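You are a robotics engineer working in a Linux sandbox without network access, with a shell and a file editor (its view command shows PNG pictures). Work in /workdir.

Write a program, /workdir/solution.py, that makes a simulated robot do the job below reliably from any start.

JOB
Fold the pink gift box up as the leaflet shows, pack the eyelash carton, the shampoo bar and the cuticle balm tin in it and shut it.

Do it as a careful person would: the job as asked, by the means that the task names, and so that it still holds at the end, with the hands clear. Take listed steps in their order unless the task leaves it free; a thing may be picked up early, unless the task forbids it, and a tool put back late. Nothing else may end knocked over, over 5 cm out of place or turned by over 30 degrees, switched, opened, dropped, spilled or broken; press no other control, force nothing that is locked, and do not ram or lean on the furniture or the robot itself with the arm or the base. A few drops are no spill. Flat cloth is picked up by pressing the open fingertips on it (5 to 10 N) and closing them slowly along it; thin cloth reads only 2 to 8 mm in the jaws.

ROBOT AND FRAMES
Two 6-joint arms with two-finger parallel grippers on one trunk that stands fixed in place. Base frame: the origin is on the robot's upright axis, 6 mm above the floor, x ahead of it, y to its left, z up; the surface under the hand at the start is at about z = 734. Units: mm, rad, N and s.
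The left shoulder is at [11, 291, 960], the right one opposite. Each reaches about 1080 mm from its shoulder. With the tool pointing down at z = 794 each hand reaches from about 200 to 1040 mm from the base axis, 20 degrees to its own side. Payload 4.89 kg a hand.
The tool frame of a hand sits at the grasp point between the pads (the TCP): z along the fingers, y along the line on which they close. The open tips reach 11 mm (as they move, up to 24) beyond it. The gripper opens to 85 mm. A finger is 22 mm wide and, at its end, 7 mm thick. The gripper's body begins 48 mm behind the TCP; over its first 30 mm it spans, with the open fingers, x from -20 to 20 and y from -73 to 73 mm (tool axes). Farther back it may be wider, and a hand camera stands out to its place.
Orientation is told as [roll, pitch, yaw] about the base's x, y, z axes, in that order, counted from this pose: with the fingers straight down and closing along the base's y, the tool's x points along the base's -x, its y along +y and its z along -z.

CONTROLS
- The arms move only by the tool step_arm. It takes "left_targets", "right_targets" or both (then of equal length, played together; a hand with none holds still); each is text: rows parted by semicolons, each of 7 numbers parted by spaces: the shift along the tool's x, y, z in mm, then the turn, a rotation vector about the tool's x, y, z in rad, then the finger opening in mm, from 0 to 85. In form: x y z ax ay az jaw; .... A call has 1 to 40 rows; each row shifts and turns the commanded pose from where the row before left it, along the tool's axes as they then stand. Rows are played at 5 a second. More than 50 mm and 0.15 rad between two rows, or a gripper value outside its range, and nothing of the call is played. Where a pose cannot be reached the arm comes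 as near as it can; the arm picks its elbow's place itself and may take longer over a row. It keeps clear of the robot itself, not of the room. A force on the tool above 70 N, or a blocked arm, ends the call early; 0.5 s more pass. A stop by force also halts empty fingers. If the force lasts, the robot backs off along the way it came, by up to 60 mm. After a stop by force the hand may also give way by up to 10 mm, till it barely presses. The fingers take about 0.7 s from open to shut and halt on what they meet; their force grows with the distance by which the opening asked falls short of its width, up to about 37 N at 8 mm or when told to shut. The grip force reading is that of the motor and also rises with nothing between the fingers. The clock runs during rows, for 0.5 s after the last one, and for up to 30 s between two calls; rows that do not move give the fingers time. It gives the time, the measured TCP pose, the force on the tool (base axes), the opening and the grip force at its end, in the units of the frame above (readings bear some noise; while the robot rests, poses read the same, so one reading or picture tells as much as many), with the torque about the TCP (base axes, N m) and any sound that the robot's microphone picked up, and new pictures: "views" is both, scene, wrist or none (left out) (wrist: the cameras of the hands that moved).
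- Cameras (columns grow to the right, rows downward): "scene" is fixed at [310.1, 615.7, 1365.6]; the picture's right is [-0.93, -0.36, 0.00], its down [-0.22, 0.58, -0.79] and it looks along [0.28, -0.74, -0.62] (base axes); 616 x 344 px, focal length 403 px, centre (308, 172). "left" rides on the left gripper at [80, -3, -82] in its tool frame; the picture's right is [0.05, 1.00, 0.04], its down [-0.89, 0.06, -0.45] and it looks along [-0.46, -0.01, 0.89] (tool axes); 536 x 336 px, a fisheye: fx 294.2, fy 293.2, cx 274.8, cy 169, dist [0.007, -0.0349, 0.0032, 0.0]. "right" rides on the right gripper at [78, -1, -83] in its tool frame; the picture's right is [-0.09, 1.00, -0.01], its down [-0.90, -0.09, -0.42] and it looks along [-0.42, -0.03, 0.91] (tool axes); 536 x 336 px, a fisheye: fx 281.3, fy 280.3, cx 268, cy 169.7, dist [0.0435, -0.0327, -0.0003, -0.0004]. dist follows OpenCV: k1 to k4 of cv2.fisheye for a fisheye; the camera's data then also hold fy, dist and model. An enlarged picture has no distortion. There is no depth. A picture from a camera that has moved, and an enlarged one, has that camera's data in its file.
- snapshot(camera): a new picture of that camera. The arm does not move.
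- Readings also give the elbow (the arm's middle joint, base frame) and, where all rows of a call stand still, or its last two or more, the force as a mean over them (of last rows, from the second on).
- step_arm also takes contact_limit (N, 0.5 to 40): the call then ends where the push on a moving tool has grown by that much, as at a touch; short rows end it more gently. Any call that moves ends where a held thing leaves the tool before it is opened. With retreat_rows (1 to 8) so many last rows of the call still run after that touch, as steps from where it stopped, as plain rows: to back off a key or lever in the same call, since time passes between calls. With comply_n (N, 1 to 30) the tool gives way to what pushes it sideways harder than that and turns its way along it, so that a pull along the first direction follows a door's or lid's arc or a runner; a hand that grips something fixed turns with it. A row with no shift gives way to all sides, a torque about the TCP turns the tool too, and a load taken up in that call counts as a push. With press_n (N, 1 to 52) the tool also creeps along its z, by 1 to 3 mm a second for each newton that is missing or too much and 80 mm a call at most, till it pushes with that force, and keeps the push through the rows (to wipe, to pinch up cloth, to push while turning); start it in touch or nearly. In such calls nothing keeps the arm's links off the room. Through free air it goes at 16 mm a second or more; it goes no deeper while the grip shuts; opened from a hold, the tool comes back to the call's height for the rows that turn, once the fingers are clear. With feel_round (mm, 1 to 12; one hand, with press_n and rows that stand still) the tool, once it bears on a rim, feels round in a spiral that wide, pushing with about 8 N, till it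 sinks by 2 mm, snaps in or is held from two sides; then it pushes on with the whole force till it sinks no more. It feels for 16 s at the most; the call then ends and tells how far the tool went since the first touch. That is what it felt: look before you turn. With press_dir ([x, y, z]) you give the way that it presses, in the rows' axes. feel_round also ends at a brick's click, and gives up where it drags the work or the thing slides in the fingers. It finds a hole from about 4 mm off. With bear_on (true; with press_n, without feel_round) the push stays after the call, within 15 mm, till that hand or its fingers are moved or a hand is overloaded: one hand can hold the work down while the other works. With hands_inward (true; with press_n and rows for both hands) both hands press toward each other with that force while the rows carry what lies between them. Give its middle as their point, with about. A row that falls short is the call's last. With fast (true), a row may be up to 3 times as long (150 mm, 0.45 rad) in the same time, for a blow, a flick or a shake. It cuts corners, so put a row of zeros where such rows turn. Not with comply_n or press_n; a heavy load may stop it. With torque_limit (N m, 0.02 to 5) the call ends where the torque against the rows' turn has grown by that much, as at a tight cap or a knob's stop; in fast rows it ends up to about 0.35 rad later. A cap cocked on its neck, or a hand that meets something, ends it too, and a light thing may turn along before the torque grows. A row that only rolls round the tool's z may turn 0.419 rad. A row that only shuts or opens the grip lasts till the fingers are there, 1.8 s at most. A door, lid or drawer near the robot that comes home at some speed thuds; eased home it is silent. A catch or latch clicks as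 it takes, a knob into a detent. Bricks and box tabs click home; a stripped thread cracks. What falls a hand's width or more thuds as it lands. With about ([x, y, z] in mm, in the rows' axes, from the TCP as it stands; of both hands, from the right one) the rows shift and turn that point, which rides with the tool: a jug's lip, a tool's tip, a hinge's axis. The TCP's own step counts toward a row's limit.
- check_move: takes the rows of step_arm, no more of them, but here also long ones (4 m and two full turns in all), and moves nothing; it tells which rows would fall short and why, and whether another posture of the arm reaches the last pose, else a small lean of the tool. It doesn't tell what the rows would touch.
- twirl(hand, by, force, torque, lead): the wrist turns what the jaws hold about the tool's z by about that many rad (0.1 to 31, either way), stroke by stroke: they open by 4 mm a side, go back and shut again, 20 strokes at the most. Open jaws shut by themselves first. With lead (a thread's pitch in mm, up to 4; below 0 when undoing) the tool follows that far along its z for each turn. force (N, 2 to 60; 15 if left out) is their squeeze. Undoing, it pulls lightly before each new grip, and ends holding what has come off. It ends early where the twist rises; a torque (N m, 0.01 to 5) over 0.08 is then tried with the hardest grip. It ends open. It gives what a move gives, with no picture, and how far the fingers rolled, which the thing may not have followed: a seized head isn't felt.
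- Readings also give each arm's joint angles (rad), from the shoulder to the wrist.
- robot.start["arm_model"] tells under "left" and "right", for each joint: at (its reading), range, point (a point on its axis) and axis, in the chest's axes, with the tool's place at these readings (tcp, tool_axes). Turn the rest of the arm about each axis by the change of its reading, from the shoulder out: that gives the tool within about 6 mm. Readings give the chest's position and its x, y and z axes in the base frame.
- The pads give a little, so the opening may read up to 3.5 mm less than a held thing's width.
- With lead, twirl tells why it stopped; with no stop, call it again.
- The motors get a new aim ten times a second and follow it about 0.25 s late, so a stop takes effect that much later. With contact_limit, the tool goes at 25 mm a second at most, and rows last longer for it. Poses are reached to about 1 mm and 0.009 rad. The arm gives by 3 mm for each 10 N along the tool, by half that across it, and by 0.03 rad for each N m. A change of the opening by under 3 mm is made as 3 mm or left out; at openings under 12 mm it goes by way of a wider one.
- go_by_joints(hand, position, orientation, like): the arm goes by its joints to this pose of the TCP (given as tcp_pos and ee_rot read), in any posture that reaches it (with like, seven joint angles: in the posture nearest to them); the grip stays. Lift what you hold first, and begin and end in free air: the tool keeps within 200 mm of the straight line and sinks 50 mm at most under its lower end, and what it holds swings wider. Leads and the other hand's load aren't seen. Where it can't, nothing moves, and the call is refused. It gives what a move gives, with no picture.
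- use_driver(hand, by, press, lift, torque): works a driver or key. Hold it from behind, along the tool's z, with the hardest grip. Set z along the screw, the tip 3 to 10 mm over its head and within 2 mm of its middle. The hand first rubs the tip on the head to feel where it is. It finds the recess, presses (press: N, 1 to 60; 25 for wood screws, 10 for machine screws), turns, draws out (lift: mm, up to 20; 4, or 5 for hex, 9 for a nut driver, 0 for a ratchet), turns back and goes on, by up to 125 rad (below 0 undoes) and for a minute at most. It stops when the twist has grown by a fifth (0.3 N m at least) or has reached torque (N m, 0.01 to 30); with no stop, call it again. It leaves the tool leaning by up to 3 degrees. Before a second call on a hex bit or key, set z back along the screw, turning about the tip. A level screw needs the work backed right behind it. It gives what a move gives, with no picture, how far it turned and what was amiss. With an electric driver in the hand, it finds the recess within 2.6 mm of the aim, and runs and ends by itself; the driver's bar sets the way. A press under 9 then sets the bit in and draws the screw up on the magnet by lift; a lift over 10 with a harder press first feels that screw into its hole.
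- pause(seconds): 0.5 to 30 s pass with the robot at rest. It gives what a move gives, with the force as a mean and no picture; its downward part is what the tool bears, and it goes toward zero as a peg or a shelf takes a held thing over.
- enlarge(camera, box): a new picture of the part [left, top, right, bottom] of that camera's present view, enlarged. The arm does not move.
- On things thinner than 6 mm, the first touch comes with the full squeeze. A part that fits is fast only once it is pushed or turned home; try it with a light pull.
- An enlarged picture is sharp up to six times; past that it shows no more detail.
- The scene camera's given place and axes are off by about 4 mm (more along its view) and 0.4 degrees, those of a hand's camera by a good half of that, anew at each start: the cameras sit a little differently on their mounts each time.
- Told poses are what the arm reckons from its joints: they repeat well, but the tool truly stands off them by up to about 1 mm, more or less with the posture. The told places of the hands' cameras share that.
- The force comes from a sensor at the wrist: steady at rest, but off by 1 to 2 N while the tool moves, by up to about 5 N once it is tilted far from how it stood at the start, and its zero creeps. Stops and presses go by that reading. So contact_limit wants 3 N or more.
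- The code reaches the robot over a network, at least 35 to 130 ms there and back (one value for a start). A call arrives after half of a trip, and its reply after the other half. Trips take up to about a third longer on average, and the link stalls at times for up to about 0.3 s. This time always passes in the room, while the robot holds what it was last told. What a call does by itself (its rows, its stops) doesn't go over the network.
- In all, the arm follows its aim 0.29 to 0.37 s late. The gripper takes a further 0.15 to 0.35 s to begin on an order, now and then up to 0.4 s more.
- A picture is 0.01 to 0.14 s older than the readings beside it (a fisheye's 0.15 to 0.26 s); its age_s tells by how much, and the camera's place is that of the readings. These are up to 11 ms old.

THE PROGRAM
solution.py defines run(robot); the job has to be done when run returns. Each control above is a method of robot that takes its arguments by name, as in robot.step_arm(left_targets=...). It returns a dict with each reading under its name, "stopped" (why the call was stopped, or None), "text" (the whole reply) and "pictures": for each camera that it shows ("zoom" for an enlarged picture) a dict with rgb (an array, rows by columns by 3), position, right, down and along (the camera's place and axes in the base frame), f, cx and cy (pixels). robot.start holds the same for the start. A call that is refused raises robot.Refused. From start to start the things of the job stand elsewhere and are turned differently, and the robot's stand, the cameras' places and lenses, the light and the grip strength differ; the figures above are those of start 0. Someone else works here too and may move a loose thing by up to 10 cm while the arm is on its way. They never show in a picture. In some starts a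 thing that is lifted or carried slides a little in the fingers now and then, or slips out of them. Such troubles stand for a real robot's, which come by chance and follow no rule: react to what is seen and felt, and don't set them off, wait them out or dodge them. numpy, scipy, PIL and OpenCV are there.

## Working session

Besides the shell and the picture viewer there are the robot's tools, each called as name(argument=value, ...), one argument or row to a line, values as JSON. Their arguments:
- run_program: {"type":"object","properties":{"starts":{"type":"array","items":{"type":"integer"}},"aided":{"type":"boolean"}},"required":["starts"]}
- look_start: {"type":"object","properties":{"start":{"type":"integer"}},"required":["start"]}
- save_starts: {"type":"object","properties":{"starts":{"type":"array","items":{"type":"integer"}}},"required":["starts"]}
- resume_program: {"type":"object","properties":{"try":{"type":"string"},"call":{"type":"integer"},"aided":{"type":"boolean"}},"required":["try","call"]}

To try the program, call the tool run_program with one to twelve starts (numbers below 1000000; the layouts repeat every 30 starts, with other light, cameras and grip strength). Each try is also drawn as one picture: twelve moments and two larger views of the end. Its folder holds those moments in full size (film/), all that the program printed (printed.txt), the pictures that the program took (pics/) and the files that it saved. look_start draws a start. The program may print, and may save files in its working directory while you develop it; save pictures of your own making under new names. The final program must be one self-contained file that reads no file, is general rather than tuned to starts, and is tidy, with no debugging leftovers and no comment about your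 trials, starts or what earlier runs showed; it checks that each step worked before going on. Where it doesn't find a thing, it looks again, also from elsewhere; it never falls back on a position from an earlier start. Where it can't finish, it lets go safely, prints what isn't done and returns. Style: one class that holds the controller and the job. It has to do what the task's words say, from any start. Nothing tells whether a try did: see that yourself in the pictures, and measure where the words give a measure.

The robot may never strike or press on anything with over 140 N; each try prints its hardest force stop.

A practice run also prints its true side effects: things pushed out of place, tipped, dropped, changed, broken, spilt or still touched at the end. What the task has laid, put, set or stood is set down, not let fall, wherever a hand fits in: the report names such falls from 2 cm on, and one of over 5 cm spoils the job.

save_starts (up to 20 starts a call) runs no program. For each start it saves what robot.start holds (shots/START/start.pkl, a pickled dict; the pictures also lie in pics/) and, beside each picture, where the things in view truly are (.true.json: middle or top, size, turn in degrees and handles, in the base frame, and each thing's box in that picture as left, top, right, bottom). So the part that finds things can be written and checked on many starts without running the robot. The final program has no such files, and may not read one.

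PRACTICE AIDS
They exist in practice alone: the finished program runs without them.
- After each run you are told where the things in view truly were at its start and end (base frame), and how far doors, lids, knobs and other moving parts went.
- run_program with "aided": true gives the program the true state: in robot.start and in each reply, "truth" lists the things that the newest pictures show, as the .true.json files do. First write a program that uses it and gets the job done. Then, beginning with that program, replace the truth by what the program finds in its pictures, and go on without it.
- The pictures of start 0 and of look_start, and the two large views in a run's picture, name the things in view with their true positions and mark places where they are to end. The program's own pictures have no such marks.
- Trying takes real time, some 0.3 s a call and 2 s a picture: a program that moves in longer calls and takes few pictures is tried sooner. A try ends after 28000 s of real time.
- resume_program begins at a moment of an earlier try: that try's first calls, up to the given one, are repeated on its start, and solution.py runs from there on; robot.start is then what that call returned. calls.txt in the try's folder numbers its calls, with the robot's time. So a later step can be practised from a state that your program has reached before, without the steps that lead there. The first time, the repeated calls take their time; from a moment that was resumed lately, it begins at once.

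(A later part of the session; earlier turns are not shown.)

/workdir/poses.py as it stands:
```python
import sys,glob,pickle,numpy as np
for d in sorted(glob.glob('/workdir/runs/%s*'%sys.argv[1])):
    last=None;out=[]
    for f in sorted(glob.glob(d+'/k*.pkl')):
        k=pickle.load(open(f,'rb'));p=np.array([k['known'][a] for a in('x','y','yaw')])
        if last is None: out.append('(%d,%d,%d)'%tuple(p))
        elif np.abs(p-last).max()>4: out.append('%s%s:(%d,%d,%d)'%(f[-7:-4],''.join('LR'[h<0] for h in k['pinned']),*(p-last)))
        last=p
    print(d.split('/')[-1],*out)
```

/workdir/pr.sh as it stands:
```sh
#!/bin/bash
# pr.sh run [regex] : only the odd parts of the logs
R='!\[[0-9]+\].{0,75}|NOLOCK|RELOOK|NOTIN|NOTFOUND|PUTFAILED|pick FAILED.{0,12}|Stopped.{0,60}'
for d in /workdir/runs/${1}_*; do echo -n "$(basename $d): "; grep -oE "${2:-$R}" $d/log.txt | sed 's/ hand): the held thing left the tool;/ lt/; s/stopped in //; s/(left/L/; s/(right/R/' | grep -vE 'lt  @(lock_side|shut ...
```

run_program(
  starts=[3005,1000,10005,10034,10052,10062,10083,10119],
  aided=true,
)

```text
start 3005: the program ran to its end; ended at 1030 s after 527 calls; force stops 0; side effects: none; picture: runs/056_start3005/film.png
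truly, at the start (base frame, mm): pink gift box middle [569.0, 214.0, 747.0], turned -119.0 degrees; eyelash carton middle [617.0, -182.0, 759.0], turned 100.0 degrees; pink gift box inside top [573.0, 213.0, 748.0], turned -119.0 degrees; shampoo bar middle [646.0, -264.0, 760.0], turned -167.0 degrees; cuticle balm tin middle [661.0, -366.0, 759.0], turned -3.0 degrees; pink gift box front wall middle [496.0, 254.0, 747.0], turned to 0.0 degrees (shut 90.0, open 0.0); pink gift box right outer wall middle [511.0, 106.0, 747.0], turned to -0.0 degrees (shut 90.0, open 0.0); pink gift box right front ear middle [443.0, 154.0, 747.0], turned to -0.0 degrees (shut 90.0, open 0.0); pink gift box right wall top middle [495.0, 78.0, 747.0], turned to 0.0 degrees (shut 90.0, open 0.0); pink gift box back wall middle [643.0, 174.0, 747.0], turned to -0.0 degrees (shut 90.0, open 0.0); pink gift box right back ear middle [587.0, 75.0, 747.0], turned to 0.0 degrees (shut 90.0, open 0.0); pink gift box right inner wall middle [479.0, 49.0, 747.0], turned to 0.0 degrees (shut 90.0, open 0.0); gift goods board middle [642.0, -265.0, 748.0], turned 17.0 degrees; pink gift box left front ear middle [552.0, 354.0, 747.0], turned to -0.0 degrees (shut 90.0, open 0.0); pink gift box left outer wall middle [628.0, 322.0, 747.0], turned to -0.0 degrees (shut 90.0, open 0.0); pink gift box left back ear middle [696.0, 275.0, 747.0], turned to 0.0 degrees (shut 90.0, open 0.0)
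truly, at the end (base frame, mm): pink gift box middle [581.0, 208.0, 747.0], turned -117.0 degrees; eyelash carton middle [584.0, 215.0, 775.0], turned 63.0 degrees; pink gift box inside top [585.0, 207.0, 748.0], turned -117.0 degrees; shampoo bar middle [576.0, 167.0, 758.0], turned 152.0 degrees; cuticle balm tin middle [610.0, 234.0, 756.0], turned 2.0 degrees; pink gift box left wall top middle [622.0, 289.0, 806.0], turned to 93.5 degrees (shut 90.0, open 0.0); pink gift box right wall top middle [541.0, 128.0, 806.0], turned to 92.5 degrees (shut 90.0, open 0.0); pink gift box left front ear middle [595.0, 303.0, 775.0], turned to 89.5 degrees (shut 90.0, open 0.0); pink gift box right front ear middle [513.0, 142.0, 775.0], turned to 89.5 degrees (shut 90.0, open 0.0); pink gift box left outer wall middle [623.0, 292.0, 776.0], turned to 89.5 degrees (shut 90.0, open 0.0); pink gift box right outer wall middle [539.0, 125.0, 776.0], turned to 89.5 degrees (shut 90.0, open 0.0); pink gift box left inner wall middle [620.0, 286.0, 776.0], turned to 85.8 degrees (shut 90.0, open 0.0); pink gift box left lid wing middle [618.0, 280.0, 782.0], turned to 94.2 degrees (shut 90.0, open 0.0); pink gift box right inner wall middle [542.0, 131.0, 776.0], turned to 86.8 degrees (shut 90.0, open 0.0); pink gift box right lid wing middle [545.0, 136.0, 782.0], turned to 92.2 degrees (shut 90.0, open 0.0); pink gift box left back ear middle [648.0, 275.0, 774.0], turned to 89.5 degrees (shut 90.0, open 0.0)
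truly, parts that move: pink gift box front wall turns from 90 (shut) to 0 (open) degrees: 0 at the start, 0 to 152 on the way, 89.3 at the end; pink gift box right outer wall turns from 90 (shut) to 0 (open) degrees: -0 at the start, -0 to 91.4 on the way, 89.5 at the end; pink gift box right front ear turns from 90 (shut) to 0 (open) degrees: -0 at the start, -48.5 to 152.6 on the way, 89.5 at the end; pink gift box right wall top turns from 90 (shut) to 0 (open) degrees: 0 at the start, -0.4 to 94 on the way, 92.5 at the end; pink gift box back wall turns from 90 (shut) to 0 (open) degrees: -0 at the start, -0 to 145.4 on the way, 91 at the end; pink gift box right back ear turns from 90 (shut) to 0 (open) degrees: 0 at the start, -25 to 150.6 on the way, 89.5 at the end; pink gift box right inner wall turns from 90 (shut) to 0 (open) degrees: 0 at the start, 0 to 109.9 on the way, 86.8 at the end; pink gift box left front ear turns from 90 (shut) to 0 (open) degrees: -0 at the start, -48.5 to 153.5 on the way, 89.5 at the end
The box is folded, packed and shut.

start 1000: the program ran to its end; ended at 933 s after 499 calls; force stops 0; side effects: none; picture: runs/056_start1000/film.png
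truly, at the start (base frame, mm): pink gift box middle [668.0, 1.0, 742.0], turned -84.0 degrees; eyelash carton middle [547.0, -307.0, 754.0], turned -86.0 degrees; pink gift box inside top [672.0, 2.0, 743.0], turned -84.0 degrees; shampoo bar middle [642.0, -318.0, 756.0], turned -88.0 degrees; cuticle balm tin middle [708.0, -327.0, 756.0], turned 59.0 degrees; pink gift box left front ear middle [575.0, 106.0, 742.0], turned to -0.0 degrees (shut 90.0, open 0.0); pink gift box front wall middle [585.0, -7.0, 742.0], turned to 0.0 degrees (shut 90.0, open 0.0); pink gift box left outer wall middle [656.0, 124.0, 742.0], turned to -0.0 degrees (shut 90.0, open 0.0); pink gift box left wall top middle [653.0, 156.0, 742.0], turned to 0.0 degrees (shut 90.0, open 0.0); pink gift box left inner wall middle [650.0, 189.0, 742.0], turned to 0.0 degrees (shut 90.0, open 0.0); pink gift box left back ear middle [739.0, 122.0, 742.0], turned to 0.0 degrees (shut 90.0, open 0.0); pink gift box right front ear middle [597.0, -120.0, 742.0], turned to -0.0 degrees (shut 90.0, open 0.0); pink gift box back wall middle [751.0, 9.0, 742.0], turned to -0.0 degrees (shut 90.0, open 0.0); gift goods board middle [640.0, -314.0, 744.0], turned 95.0 degrees; pink gift box right outer wall middle [680.0, -121.0, 742.0], turned to -0.0 degrees (shut 90.0, open 0.0); pink gift box left lid wing middle [823.0, 120.0, 742.0], turned to 0.0 degrees (shut 90.0, open 0.0)
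truly, at the end (base frame, mm): pink gift box middle [682.0, 3.0, 742.0], turned -85.0 degrees; eyelash carton middle [681.0, 13.0, 769.0], turned -85.0 degrees; pink gift box inside top [686.0, 3.0, 743.0], turned -85.0 degrees; shampoo bar middle [697.0, -30.0, 753.0], turned -176.0 degrees; cuticle balm tin middle [690.0, 39.0, 752.0], turned 95.0 degrees; pink gift box right wall top middle [690.0, -87.0, 801.0], turned to 84.8 degrees (shut 90.0, open 0.0); pink gift box left wall top middle [675.0, 93.0, 801.0], turned to 92.6 degrees (shut 90.0, open 0.0); pink gift box right front ear middle [659.0, -89.0, 770.0], turned to 89.5 degrees (shut 90.0, open 0.0); pink gift box right outer wall middle [690.0, -90.0, 772.0], turned to 89.5 degrees (shut 90.0, open 0.0); pink gift box left front ear middle [644.0, 90.0, 770.0], turned to 89.5 degrees (shut 90.0, open 0.0); pink gift box left outer wall middle [674.0, 96.0, 772.0], turned to 89.5 degrees (shut 90.0, open 0.0); pink gift box right inner wall middle [690.0, -83.0, 773.0], turned to 94.5 degrees (shut 90.0, open 0.0); pink gift box right lid wing middle [690.0, -77.0, 777.0], turned to 94.5 degrees (shut 90.0, open 0.0); pink gift box left lid wing middle [676.0, 84.0, 777.0], turned to 91.4 degrees (shut 90.0, open 0.0); pink gift box left inner wall middle [675.0, 89.0, 772.0], turned to 86.7 degrees (shut 90.0, open 0.0); gift goods board middle [640.0, -314.0, 744.0], turned 95.0 degrees
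truly, parts that move: pink gift box left front ear turns from 90 (shut) to 0 (open) degrees: -0 at the start, -36.8 to 152.9 on the way, 89.5 at the end; pink gift box front wall turns from 90 (shut) to 0 (open) degrees: 0 at the start, 0 to 149 on the way, 89.3 at the end; pink gift box left outer wall turns from 90 (shut) to 0 (open) degrees: -0 at the start, -0 to 90.4 on the way, 89.5 at the end; pink gift box left wall top turns from 90 (shut) to 0 (open) degrees: 0 at the start, -0.4 to 96 on the way, 92.6 at the end; pink gift box left inner wall turns from 90 (shut) to 0 (open) degrees: 0 at the start, 0 to 109 on the way, 86.7 at the end; pink gift box left back ear turns from 90 (shut) to 0 (open) degrees: 0 at the start, -25.1 to 148.1 on the way, 89.5 at the end; pink gift box right front ear turns from 90 (shut) to 0 (open) degrees: -0 at the start, -36.8 to 155.5 on the way, 89.5 at the end; pink gift box back wall turns from 90 (shut) to 0 (open) degrees: -0 at the start, -0 to 145.5 on the way, 91.1 at the end
The box is folded, packed and shut.

start 10005: the program ran to its end; ended at 966 s after 495 calls; force stops 0; side effects: none; picture: runs/056_start10005/film.png
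truly, at the start (base frame, mm): pink gift box middle [564.0, 13.0, 739.0], turned -57.0 degrees; eyelash carton middle [571.0, -372.0, 751.0], turned -174.0 degrees; pink gift box inside top [567.0, 15.0, 740.0], turned -57.0 degrees; shampoo bar middle [524.0, -285.0, 753.0], turned -8.0 degrees; cuticle balm tin middle [493.0, -221.0, 751.0], turned 109.0 degrees; gift goods board middle [546.0, -301.0, 740.0], turned -155.0 degrees; pink gift box right front ear middle [555.0, -127.0, 739.0], turned to -0.0 degrees (shut 90.0, open 0.0); pink gift box left back ear middle [572.0, 153.0, 739.0], turned to 0.0 degrees (shut 90.0, open 0.0); pink gift box left outer wall middle [498.0, 117.0, 739.0], turned to -0.0 degrees (shut 90.0, open 0.0); pink gift box left wall top middle [480.0, 145.0, 739.0], turned to 0.0 degrees (shut 90.0, open 0.0); pink gift box left inner wall middle [463.0, 172.0, 739.0], turned to 0.0 degrees (shut 90.0, open 0.0); pink gift box right inner wall middle [665.0, -145.0, 739.0], turned to 0.0 degrees (shut 90.0, open 0.0); pink gift box back wall middle [634.0, 58.0, 739.0], turned to -0.0 degrees (shut 90.0, open 0.0); pink gift box left lid wing middle [648.0, 190.0, 739.0], turned to 0.0 degrees (shut 90.0, open 0.0); pink gift box left front ear middle [433.0, 65.0, 739.0], turned to -0.0 degrees (shut 90.0, open 0.0); pink gift box right wall top middle [647.0, -118.0, 739.0], turned to 0.0 degrees (shut 90.0, open 0.0)
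truly, at the end (base frame, mm): pink gift box middle [577.0, 19.0, 739.0], turned -59.0 degrees; eyelash carton middle [573.0, 26.0, 767.0], turned -59.0 degrees; pink gift box inside top [580.0, 21.0, 740.0], turned -59.0 degrees; shampoo bar middle [604.0, -5.0, 750.0], turned 31.0 degrees; cuticle balm tin middle [568.0, 55.0, 748.0], turned 153.0 degrees; pink gift box right wall top middle [624.0, -58.0, 797.0], turned to 93.4 degrees (shut 90.0, open 0.0); pink gift box left wall top middle [530.0, 96.0, 797.0], turned to 92.4 degrees (shut 90.0, open 0.0); pink gift box right front ear middle [598.0, -74.0, 767.0], turned to 89.5 degrees (shut 90.0, open 0.0); pink gift box right outer wall middle [626.0, -61.0, 768.0], turned to 89.5 degrees (shut 90.0, open 0.0); pink gift box left front ear middle [504.0, 80.0, 767.0], turned to 89.5 degrees (shut 90.0, open 0.0); pink gift box left outer wall middle [528.0, 99.0, 768.0], turned to 89.5 degrees (shut 90.0, open 0.0); pink gift box right inner wall middle [622.0, -55.0, 768.0], turned to 85.8 degrees (shut 90.0, open 0.0); pink gift box right lid wing middle [620.0, -50.0, 774.0], turned to 92.8 degrees (shut 90.0, open 0.0); pink gift box left lid wing middle [535.0, 89.0, 774.0], turned to 91.6 degrees (shut 90.0, open 0.0); pink gift box left inner wall middle [532.0, 93.0, 768.0], turned to 86.9 degrees (shut 90.0, open 0.0); pink gift box right back ear middle [649.0, -43.0, 766.0], turned to 89.5 degrees (shut 90.0, open 0.0)
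truly, parts that move: pink gift box right front ear turns from 90 (shut) to 0 (open) degrees: -0 at the start, -35.5 to 154.2 on the way, 89.5 at the end; pink gift box left back ear turns from 90 (shut) to 0 (open) degrees: 0 at the start, -27.3 to 148.1 on the way, 89.5 at the end; pink gift box left outer wall turns from 90 (shut) to 0 (open) degrees: -0 at the start, -0 to 90.6 on the way, 89.5 at the end; pink gift box left wall top turns from 90 (shut) to 0 (open) degrees: 0 at the start, -0.4 to 94.5 on the way, 92.4 at the end; pink gift box left inner wall turns from 90 (shut) to 0 (open) degrees: 0 at the start, 0 to 110.3 on the way, 86.9 at the end; pink gift box right inner wall turns from 90 (shut) to 0 (open) degrees: 0 at the start, 0 to 110.9 on the way, 85.8 at the end; pink gift box back wall turns from 90 (shut) to 0 (open) degrees: -0 at the start, -0 to 146.2 on the way, 91 at the end; pink gift box left lid wing turns from 90 (shut) to 0 (open) degrees: 0 at the start, -0.8 to 155 on the way, 91.6 at the end
The box is folded, packed and shut.

start 10034: the program ran to its end; ended at 955 s after 506 calls; force stops 0; side effects: none; picture: runs/056_start10034/film.png
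truly, at the start (base frame, mm): pink gift box middle [594.0, 345.0, 738.0], turned -51.0 degrees; eyelash carton middle [746.0, -60.0, 751.0], turned 71.0 degrees; pink gift box inside top [597.0, 347.0, 740.0], turned -51.0 degrees; shampoo bar middle [685.0, -33.0, 752.0], turned -120.0 degrees; cuticle balm tin middle [606.0, 23.0, 752.0], turned 156.0 degrees; gift goods board middle [693.0, -14.0, 740.0], turned -118.0 degrees; pink gift box front wall middle [529.0, 292.0, 738.0], turned to 0.0 degrees (shut 90.0, open 0.0); pink gift box left front ear middle [458.0, 382.0, 738.0], turned to -0.0 degrees (shut 90.0, open 0.0); pink gift box left outer wall middle [516.0, 440.0, 738.0], turned to -0.0 degrees (shut 90.0, open 0.0); pink gift box left wall top middle [496.0, 466.0, 738.0], turned to 0.0 degrees (shut 90.0, open 0.0); pink gift box right front ear middle [601.0, 205.0, 738.0], turned to -0.0 degrees (shut 90.0, open 0.0); pink gift box back wall middle [659.0, 397.0, 738.0], turned to -0.0 degrees (shut 90.0, open 0.0); pink gift box left back ear middle [586.0, 485.0, 738.0], turned to 0.0 degrees (shut 90.0, open 0.0); pink gift box right outer wall middle [671.0, 249.0, 738.0], turned to -0.0 degrees (shut 90.0, open 0.0); pink gift box left inner wall middle [476.0, 491.0, 738.0], turned to 0.0 degrees (shut 90.0, open 0.0); pink gift box right wall top middle [691.0, 223.0, 738.0], turned to 0.0 degrees (shut 90.0, open 0.0)
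truly, at the end (base frame, mm): pink gift box middle [604.0, 350.0, 738.0], turned -55.0 degrees; eyelash carton middle [598.0, 358.0, 765.0], turned 124.0 degrees; pink gift box inside top [607.0, 352.0, 740.0], turned -55.0 degrees; shampoo bar middle [635.0, 329.0, 749.0], turned -146.0 degrees; cuticle balm tin middle [593.0, 385.0, 749.0], turned -165.0 degrees; pink gift box left wall top middle [552.0, 424.0, 797.0], turned to 93.4 degrees (shut 90.0, open 0.0); pink gift box right wall top middle [656.0, 276.0, 797.0], turned to 92.1 degrees (shut 90.0, open 0.0); pink gift box left front ear middle [527.0, 406.0, 767.0], turned to 89.5 degrees (shut 90.0, open 0.0); pink gift box left outer wall middle [550.0, 427.0, 768.0], turned to 89.5 degrees (shut 90.0, open 0.0); pink gift box right front ear middle [631.0, 259.0, 767.0], turned to 89.5 degrees (shut 90.0, open 0.0); pink gift box right outer wall middle [658.0, 274.0, 768.0], turned to 89.5 degrees (shut 90.0, open 0.0); pink gift box left inner wall middle [554.0, 421.0, 768.0], turned to 85.9 degrees (shut 90.0, open 0.0); pink gift box left lid wing middle [558.0, 417.0, 773.0], turned to 92.3 degrees (shut 90.0, open 0.0); pink gift box right inner wall middle [654.0, 279.0, 768.0], turned to 87.2 degrees (shut 90.0, open 0.0); pink gift box right lid wing middle [651.0, 285.0, 773.0], turned to 93.4 degrees (shut 90.0, open 0.0); pink gift box left back ear middle [576.0, 441.0, 766.0], turned to 89.5 degrees (shut 90.0, open 0.0)
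truly, parts that move: pink gift box front wall turns from 90 (shut) to 0 (open) degrees: 0 at the start, 0 to 147.9 on the way, 89.3 at the end; pink gift box left front ear turns from 90 (shut) to 0 (open) degrees: -0 at the start, -32 to 153.6 on the way, 89.5 at the end; pink gift box left outer wall turns from 90 (shut) to 0 (open) degrees: -0 at the start, -0 to 90.6 on the way, 89.5 at the end; pink gift box left wall top turns from 90 (shut) to 0 (open) degrees: 0 at the start, -0.2 to 95 on the way, 93.4 at the end; pink gift box right front ear turns from 90 (shut) to 0 (open) degrees: -0 at the start, -32 to 151.3 on the way, 89.5 at the end; pink gift box back wall turns from 90 (shut) to 0 (open) degrees: -0 at the start, -0 to 146.8 on the way, 91.1 at the end; pink gift box left back ear turns from 90 (shut) to 0 (open) degrees: 0 at the start, -27.9 to 147.7 on the way, 89.5 at the end; pink gift box right outer wall turns from 90 (shut) to 0 (open) degrees: -0 at the start, -0 to 90.4 on the way, 89.5 at the end
The box is folded, packed and shut.

start 10052: the program ran to its end; ended at 999 s after 525 calls; force stops 0; side effects: none; picture: runs/056_start10052/film.png
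truly, at the start (base frame, mm): pink gift box middle [699.0, 273.0, 743.0], turned -127.0 degrees; eyelash carton middle [711.0, -15.0, 756.0], turned -76.0 degrees; pink gift box inside top [703.0, 270.0, 744.0], turned -127.0 degrees; shampoo bar middle [802.0, -49.0, 756.0], turned -53.0 degrees; cuticle balm tin middle [903.0, -28.0, 756.0], turned 119.0 degrees; pink gift box front wall middle [633.0, 322.0, 743.0], turned to 0.0 degrees (shut 90.0, open 0.0); pink gift box left front ear middle [701.0, 413.0, 743.0], turned to -0.0 degrees (shut 90.0, open 0.0); pink gift box left outer wall middle [773.0, 371.0, 743.0], turned to -0.0 degrees (shut 90.0, open 0.0); pink gift box right front ear middle [566.0, 230.0, 743.0], turned to -0.0 degrees (shut 90.0, open 0.0); pink gift box left wall top middle [792.0, 398.0, 743.0], turned to 0.0 degrees (shut 90.0, open 0.0); pink gift box left inner wall middle [812.0, 424.0, 743.0], turned to 0.0 degrees (shut 90.0, open 0.0); pink gift box back wall middle [767.0, 223.0, 743.0], turned to -0.0 degrees (shut 90.0, open 0.0); pink gift box right outer wall middle [626.0, 174.0, 743.0], turned to -0.0 degrees (shut 90.0, open 0.0); pink gift box left back ear middle [833.0, 315.0, 743.0], turned to 0.0 degrees (shut 90.0, open 0.0); pink gift box right wall top middle [607.0, 147.0, 743.0], turned to 0.0 degrees (shut 90.0, open 0.0); gift goods board middle [806.0, -31.0, 744.0], turned 85.0 degrees
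truly, at the end (base frame, mm): pink gift box middle [713.0, 265.0, 743.0], turned -126.0 degrees; eyelash carton middle [718.0, 270.0, 771.0], turned -126.0 degrees; pink gift box inside top [716.0, 263.0, 744.0], turned -126.0 degrees; shampoo bar middle [699.0, 227.0, 753.0], turned -36.0 degrees; cuticle balm tin middle [743.0, 288.0, 753.0], turned 98.0 degrees; pink gift box left wall top middle [766.0, 338.0, 802.0], turned to 93.1 degrees (shut 90.0, open 0.0); pink gift box right wall top middle [660.0, 192.0, 802.0], turned to 93.9 degrees (shut 90.0, open 0.0); pink gift box left front ear middle [741.0, 356.0, 771.0], turned to 89.5 degrees (shut 90.0, open 0.0); pink gift box right front ear middle [635.0, 210.0, 771.0], turned to 89.5 degrees (shut 90.0, open 0.0); pink gift box left outer wall middle [768.0, 341.0, 773.0], turned to 89.5 degrees (shut 90.0, open 0.0); pink gift box right outer wall middle [658.0, 189.0, 773.0], turned to 89.5 degrees (shut 90.0, open 0.0); pink gift box left inner wall middle [764.0, 335.0, 773.0], turned to 86.2 degrees (shut 90.0, open 0.0); pink gift box left lid wing middle [761.0, 330.0, 778.0], turned to 92.2 degrees (shut 90.0, open 0.0); pink gift box right inner wall middle [662.0, 195.0, 773.0], turned to 85.4 degrees (shut 90.0, open 0.0); pink gift box right lid wing middle [666.0, 199.0, 778.0], turned to 92.4 degrees (shut 90.0, open 0.0); pink gift box left back ear middle [790.0, 320.0, 771.0], turned to 89.5 degrees (shut 90.0, open 0.0)
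truly, parts that move: pink gift box front wall turns from 90 (shut) to 0 (open) degrees: 0 at the start, 0 to 148.4 on the way, 89.3 at the end; pink gift box left front ear turns from 90 (shut) to 0 (open) degrees: -0 at the start, -34.1 to 151.2 on the way, 89.5 at the end; pink gift box left outer wall turns from 90 (shut) to 0 (open) degrees: -0 at the start, -0 to 90.5 on the way, 89.5 at the end; pink gift box right front ear turns from 90 (shut) to 0 (open) degrees: -0 at the start, -34.1 to 152.5 on the way, 89.5 at the end; pink gift box left wall top turns from 90 (shut) to 0 (open) degrees: 0 at the start, -0.4 to 94.3 on the way, 93.1 at the end; pink gift box left inner wall turns from 90 (shut) to 0 (open) degrees: 0 at the start, 0 to 108.6 on the way, 86.2 at the end; pink gift box back wall turns from 90 (shut) to 0 (open) degrees: -0 at the start, -0 to 144.3 on the way, 91.1 at the end; pink gift box right outer wall turns from 90 (shut) to 0 (open) degrees: -0 at the start, -0 to 90.9 on the way, 89.5 at the end
The box is folded, packed and shut.

start 10062: the program ran to its end; ended at 1052 s after 531 calls; force stops 0; side effects: none; picture: runs/056_start10062/film.png
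truly, at the start (base frame, mm): pink gift box middle [670.0, -140.0, 749.0], turned -150.0 degrees; eyelash carton middle [510.0, -405.0, 762.0], turned 48.0 degrees; pink gift box inside top [672.0, -144.0, 751.0], turned -150.0 degrees; shampoo bar middle [603.0, -445.0, 764.0], turned -171.0 degrees; cuticle balm tin middle [625.0, -511.0, 762.0], turned 41.0 degrees; pink gift box front wall middle [628.0, -69.0, 749.0], turned to 0.0 degrees (shut 90.0, open 0.0); gift goods board middle [582.0, -458.0, 751.0], turned 39.0 degrees; pink gift box right front ear middle [530.0, -127.0, 749.0], turned to -0.0 degrees (shut 90.0, open 0.0); pink gift box left front ear middle [727.0, -12.0, 749.0], turned to -0.0 degrees (shut 90.0, open 0.0); pink gift box right outer wall middle [563.0, -202.0, 749.0], turned to -0.0 degrees (shut 90.0, open 0.0); pink gift box right wall top middle [535.0, -219.0, 749.0], turned to 0.0 degrees (shut 90.0, open 0.0); pink gift box left outer wall middle [776.0, -79.0, 749.0], turned to -0.0 degrees (shut 90.0, open 0.0); pink gift box right inner wall middle [507.0, -235.0, 749.0], turned to 0.0 degrees (shut 90.0, open 0.0); pink gift box left wall top middle [804.0, -62.0, 749.0], turned to 0.0 degrees (shut 90.0, open 0.0); pink gift box back wall middle [712.0, -213.0, 749.0], turned to -0.0 degrees (shut 90.0, open 0.0); pink gift box right back ear middle [613.0, -269.0, 749.0], turned to 0.0 degrees (shut 90.0, open 0.0)
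truly, at the end (base frame, mm): pink gift box middle [684.0, -167.0, 749.0], turned -139.0 degrees; eyelash carton middle [687.0, -159.0, 777.0], turned 40.0 degrees; pink gift box inside top [687.0, -170.0, 751.0], turned -139.0 degrees; shampoo bar middle [659.0, -199.0, 760.0], turned 129.0 degrees; cuticle balm tin middle [718.0, -150.0, 759.0], turned 37.0 degrees; pink gift box left lid wing middle [744.0, -112.0, 821.0], turned to 91.1 degrees (shut 90.0, open 0.0); pink gift box left wall top middle [753.0, -108.0, 808.0], turned to 92.9 degrees (shut 90.0, open 0.0); pink gift box right lid wing middle [621.0, -218.0, 821.0], turned to 91.7 degrees (shut 90.0, open 0.0); pink gift box right wall top middle [616.0, -226.0, 808.0], turned to 92.3 degrees (shut 90.0, open 0.0); pink gift box left front ear middle [733.0, -85.0, 777.0], turned to 89.5 degrees (shut 90.0, open 0.0); pink gift box right front ear middle [597.0, -203.0, 777.0], turned to 89.5 degrees (shut 90.0, open 0.0); pink gift box left outer wall middle [755.0, -106.0, 779.0], turned to 89.5 degrees (shut 90.0, open 0.0); pink gift box right outer wall middle [614.0, -228.0, 779.0], turned to 89.5 degrees (shut 90.0, open 0.0); pink gift box left inner wall middle [750.0, -110.0, 779.0], turned to 86.4 degrees (shut 90.0, open 0.0); pink gift box right inner wall middle [619.0, -224.0, 779.0], turned to 87.0 degrees (shut 90.0, open 0.0); pink gift box left back ear middle [772.0, -130.0, 777.0], turned to 89.5 degrees (shut 90.0, open 0.0)
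truly, parts that move: pink gift box front wall turns from 90 (shut) to 0 (open) degrees: 0 at the start, 0 to 147 on the way, 90.6 at the end; pink gift box right front ear turns from 90 (shut) to 0 (open) degrees: -0 at the start, -27.9 to 150.9 on the way, 89.5 at the end; pink gift box left front ear turns from 90 (shut) to 0 (open) degrees: -0 at the start, -27.9 to 152.6 on the way, 89.5 at the end; pink gift box right outer wall turns from 90 (shut) to 0 (open) degrees: -0 at the start, -0 to 90.6 on the way, 89.5 at the end; pink gift box right wall top turns from 90 (shut) to 0 (open) degrees: 0 at the start, -0.2 to 93.9 on the way, 92.3 at the end; pink gift box left outer wall turns from 90 (shut) to 0 (open) degrees: -0 at the start, -0 to 90.4 on the way, 89.5 at the end; pink gift box right inner wall turns from 90 (shut) to 0 (open) degrees: 0 at the start, 0 to 108.2 on the way, 87 at the end; pink gift box left wall top turns from 90 (shut) to 0 (open) degrees: 0 at the start, -0.9 to 95.5 on the way, 92.9 at the end
Stopped: the card did not stay folded. Not done: shutting the box.

start 10083: the program ran to its end; ended at 980 s after 522 calls; force stops 0; side effects: none; picture: runs/056_start10083/film.png
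truly, at the start (base frame, mm): pink gift box middle [561.0, 103.0, 749.0], turned -119.0 degrees; eyelash carton middle [641.0, -331.0, 760.0], turned 148.0 degrees; pink gift box inside top [564.0, 101.0, 750.0], turned -119.0 degrees; shampoo bar middle [673.0, -266.0, 762.0], turned 174.0 degrees; cuticle balm tin middle [696.0, -156.0, 761.0], turned 27.0 degrees; gift goods board middle [671.0, -250.0, 750.0], turned 168.0 degrees; pink gift box front wall middle [488.0, 143.0, 749.0], turned to 0.0 degrees (shut 90.0, open 0.0); pink gift box left front ear middle [544.0, 242.0, 749.0], turned to -0.0 degrees (shut 90.0, open 0.0); pink gift box left outer wall middle [621.0, 211.0, 749.0], turned to -0.0 degrees (shut 90.0, open 0.0); pink gift box left wall top middle [636.0, 240.0, 749.0], turned to 0.0 degrees (shut 90.0, open 0.0); pink gift box left inner wall middle [652.0, 268.0, 749.0], turned to 0.0 degrees (shut 90.0, open 0.0); pink gift box back wall middle [634.0, 63.0, 749.0], turned to -0.0 degrees (shut 90.0, open 0.0); pink gift box left back ear middle [688.0, 163.0, 749.0], turned to 0.0 degrees (shut 90.0, open 0.0); pink gift box right front ear middle [434.0, 44.0, 749.0], turned to -0.0 degrees (shut 90.0, open 0.0); pink gift box right outer wall middle [501.0, -4.0, 749.0], turned to -0.0 degrees (shut 90.0, open 0.0); pink gift box right lid wing middle [656.0, -68.0, 749.0], turned to 0.0 degrees (shut 90.0, open 0.0)
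truly, at the end (base frame, mm): pink gift box middle [573.0, 94.0, 749.0], turned -118.0 degrees; eyelash carton middle [579.0, 101.0, 776.0], turned -118.0 degrees; pink gift box inside top [577.0, 92.0, 750.0], turned -118.0 degrees; shampoo bar middle [567.0, 58.0, 760.0], turned 151.0 degrees; cuticle balm tin middle [601.0, 119.0, 758.0], turned 14.0 degrees; pink gift box right wall top middle [531.0, 15.0, 807.0], turned to 93.4 degrees (shut 90.0, open 0.0); pink gift box left wall top middle [616.0, 174.0, 807.0], turned to 92.9 degrees (shut 90.0, open 0.0); pink gift box right front ear middle [504.0, 29.0, 777.0], turned to 89.5 degrees (shut 90.0, open 0.0); pink gift box left front ear middle [589.0, 188.0, 777.0], turned to 89.5 degrees (shut 90.0, open 0.0); pink gift box right outer wall middle [529.0, 12.0, 778.0], turned to 89.5 degrees (shut 90.0, open 0.0); pink gift box left outer wall middle [617.0, 177.0, 778.0], turned to 89.5 degrees (shut 90.0, open 0.0); pink gift box right inner wall middle [533.0, 18.0, 778.0], turned to 85.9 degrees (shut 90.0, open 0.0); pink gift box right lid wing middle [536.0, 22.0, 784.0], turned to 92.1 degrees (shut 90.0, open 0.0); pink gift box left inner wall middle [614.0, 171.0, 778.0], turned to 86.4 degrees (shut 90.0, open 0.0); pink gift box left lid wing middle [612.0, 166.0, 784.0], turned to 92.4 degrees (shut 90.0, open 0.0); pink gift box right back ear middle [557.0, 1.0, 776.0], turned to 89.5 degrees (shut 90.0, open 0.0)
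truly, parts that move: pink gift box front wall turns from 90 (shut) to 0 (open) degrees: 0 at the start, 0 to 148.9 on the way, 89.3 at the end; pink gift box left front ear turns from 90 (shut) to 0 (open) degrees: -0 at the start, -36 to 150.9 on the way, 89.5 at the end; pink gift box left outer wall turns from 90 (shut) to 0 (open) degrees: -0 at the start, -0 to 90.4 on the way, 89.5 at the end; pink gift box left wall top turns from 90 (shut) to 0 (open) degrees: 0 at the start, -0.3 to 94.3 on the way, 92.9 at the end; pink gift box left inner wall turns from 90 (shut) to 0 (open) degrees: 0 at the start, 0 to 108.2 on the way, 86.4 at the end; pink gift box back wall turns from 90 (shut) to 0 (open) degrees: -0 at the start, -0 to 145.9 on the way, 91 at the end; pink gift box left back ear turns from 90 (shut) to 0 (open) degrees: 0 at the start, -26.2 to 149.9 on the way, 89.5 at the end; pink gift box right front ear turns from 90 (shut) to 0 (open) degrees: -0 at the start, -36 to 152 on the way, 89.5 at the end
The box is folded, packed and shut.

start 10119: the program ran to its end; ended at 970 s after 517 calls; force stops 0; side effects: none; picture: runs/056_start10119/film.png
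truly, at the start (base frame, mm): pink gift box middle [566.0, -2.0, 751.0], turned -72.0 degrees; eyelash carton middle [479.0, -273.0, 764.0], turned -138.0 degrees; pink gift box inside top [569.0, -1.0, 753.0], turned -72.0 degrees; shampoo bar middle [544.0, -312.0, 765.0], turned 135.0 degrees; cuticle balm tin middle [618.0, -364.0, 765.0], turned 21.0 degrees; pink gift box back wall middle [645.0, 24.0, 751.0], turned to -0.0 degrees (shut 90.0, open 0.0); pink gift box front wall middle [487.0, -28.0, 751.0], turned to 0.0 degrees (shut 90.0, open 0.0); pink gift box left outer wall middle [527.0, 115.0, 751.0], turned to -0.0 degrees (shut 90.0, open 0.0); pink gift box left back ear middle [608.0, 131.0, 751.0], turned to 0.0 degrees (shut 90.0, open 0.0); pink gift box left front ear middle [452.0, 80.0, 751.0], turned to -0.0 degrees (shut 90.0, open 0.0); pink gift box left wall top middle [517.0, 146.0, 751.0], turned to 0.0 degrees (shut 90.0, open 0.0); pink gift box right outer wall middle [604.0, -119.0, 751.0], turned to -0.0 degrees (shut 90.0, open 0.0); pink gift box right back ear middle [679.0, -84.0, 751.0], turned to 0.0 degrees (shut 90.0, open 0.0); pink gift box left inner wall middle [507.0, 176.0, 751.0], turned to 0.0 degrees (shut 90.0, open 0.0); pink gift box right front ear middle [523.0, -136.0, 751.0], turned to -0.0 degrees (shut 90.0, open 0.0); pink gift box lid middle [723.0, 50.0, 751.0], turned to -0.0 degrees (shut 90.0, open 0.0)
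truly, at the end (base frame, mm): pink gift box middle [582.0, -1.0, 751.0], turned -75.0 degrees; eyelash carton middle [581.0, 7.0, 780.0], turned -75.0 degrees; pink gift box inside top [586.0, 0.0, 753.0], turned -75.0 degrees; shampoo bar middle [602.0, -32.0, 762.0], turned -165.0 degrees; cuticle balm tin middle [584.0, 33.0, 762.0], turned 68.0 degrees; pink gift box left wall top middle [558.0, 87.0, 810.0], turned to 93.9 degrees (shut 90.0, open 0.0); pink gift box right wall top middle [605.0, -88.0, 810.0], turned to 93.6 degrees (shut 90.0, open 0.0); pink gift box left front ear middle [529.0, 78.0, 780.0], turned to 89.5 degrees (shut 90.0, open 0.0); pink gift box left outer wall middle [558.0, 90.0, 781.0], turned to 89.6 degrees (shut 90.0, open 0.0); pink gift box right front ear middle [576.0, -96.0, 780.0], turned to 89.5 degrees (shut 90.0, open 0.0); pink gift box right outer wall middle [606.0, -91.0, 781.0], turned to 89.5 degrees (shut 90.0, open 0.0); pink gift box left lid wing middle [562.0, 79.0, 787.0], turned to 90.6 degrees (shut 90.0, open 0.0); pink gift box left inner wall middle [559.0, 83.0, 781.0], turned to 85.4 degrees (shut 90.0, open 0.0); pink gift box right inner wall middle [604.0, -84.0, 781.0], turned to 85.7 degrees (shut 90.0, open 0.0); pink gift box right lid wing middle [604.0, -79.0, 787.0], turned to 91.6 degrees (shut 90.0, open 0.0); pink gift box left back ear middle [587.0, 94.0, 779.0], turned to 89.5 degrees (shut 90.0, open 0.0)
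truly, parts that move: pink gift box back wall turns from 90 (shut) to 0 (open) degrees: -0 at the start, -0 to 145.9 on the way, 91.1 at the end; pink gift box front wall turns from 90 (shut) to 0 (open) degrees: 0 at the start, 0 to 147.4 on the way, 89.3 at the end; pink gift box left outer wall turns from 90 (shut) to 0 (open) degrees: -0 at the start, -0 to 90.5 on the way, 89.6 at the end; pink gift box left back ear turns from 90 (shut) to 0 (open) degrees: 0 at the start, -26.3 to 150 on the way, 89.5 at the end; pink gift box left front ear turns from 90 (shut) to 0 (open) degrees: -0 at the start, -29.8 to 151.3 on the way, 89.5 at the end; pink gift box left wall top turns from 90 (shut) to 0 (open) degrees: 0 at the start, -0.3 to 94.9 on the way, 93.9 at the end; pink gift box right outer wall turns from 90 (shut) to 0 (open) degrees: -0 at the start, -0 to 90.4 on the way, 89.5 at the end; pink gift box right back ear turns from 90 (shut) to 0 (open) degrees: 0 at the start, -26.3 to 146.3 on the way, 89.5 at the end
The box is folded, packed and shut.
```

```bash
cd /workdir && ./pr.sh 056; python3 poses.py 056; ./pr.sh 056 'fw=[89][0-9]/[0-9]+ [lr]fe/-[0-9]+|[lr][fb]e=[-0-9/]+'
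```

```text
056_start1000: 
056_start10005: NOLOCK ![180] heard: click, click @seat_side+6 
056_start10034: NOLOCK ![254] heard: click, click @seat_side+6 
056_start10052: pick FAILED w36.2 f0.1  
056_start10062: Stopped: the card did not stay folded. Not done: shutting the box. 
056_start10083: pick FAILED w39.7 f0.1  
056_start10119: pick FAILED w13.4 f0.1  
056_start3005: 
056_start1000 (667,1,5) 196L:(4,1,0)
056_start10005 (563,13,32)
056_start10034 (593,344,38)
056_start10052 (699,272,-36) 199R:(2,-4,0)
056_start10062 (667,-140,-59) 485:(6,-9,0) 529L:(3,-4,3)
056_start10083 (561,103,-29)
056_start10119 (565,-2,18)
056_start3005 (568,214,-28) 201R:(1,-4,1)
056_start1000: fw=87/87 lfe/-17 rbe=86/88 rfe=90/92 lbe=86/87 lfe=90/90 
056_start10005: fw=87/87 lfe/-16 rbe=85/86 rfe=89/91 lbe=86/87 lfe=89/89 
056_start10034: fw=87/86 lfe/-14 lbe=86/87 lfe=89/90 rbe=86/88 rfe=87/89 
056_start10052: fw=87/87 lfe/-15 lbe=87/87 lfe=89/89 rbe=86/88 rfe=88/90 
056_start10062: fw=86/86 lfe/-12 rbe=84/85 rfe=88/89 lbe=86/87 lfe=89/90 
056_start10083: fw=87/87 lfe/-16 lbe=87/88 lfe=88/89 rbe=87/88 rfe=87/89 
056_start10119: fw=87/86 lfe/-13 rbe=85/86 rfe=89/90 lbe=87/88 lfe=89/89 
056_start3005: fw=89/89 lfe/-24 lbe=87/88 lfe=90/90 rbe=87/88 rfe=88/90 
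```

```bash
cd /workdir && wc -l src/* && ls runs | tail -20
```

```text
  520 src/a_base.py
  132 src/b_see.py
  172 src/c_fold.py
   73 src/d_lid.py
  143 src/e_pack.py
  133 src/f_job.py
   96 src/z_dev.py
 1269 total
052_start228
053_start5024
054_start1000
054_start5024
054_start6013
054_start7028
054_start8014
054_start9007
055_start1000
055_start19
055_start3005
055_start6013
056_start1000
056_start10005
056_start10034
056_start10052
056_start10062
056_start10083
056_start10119
056_start3005
```

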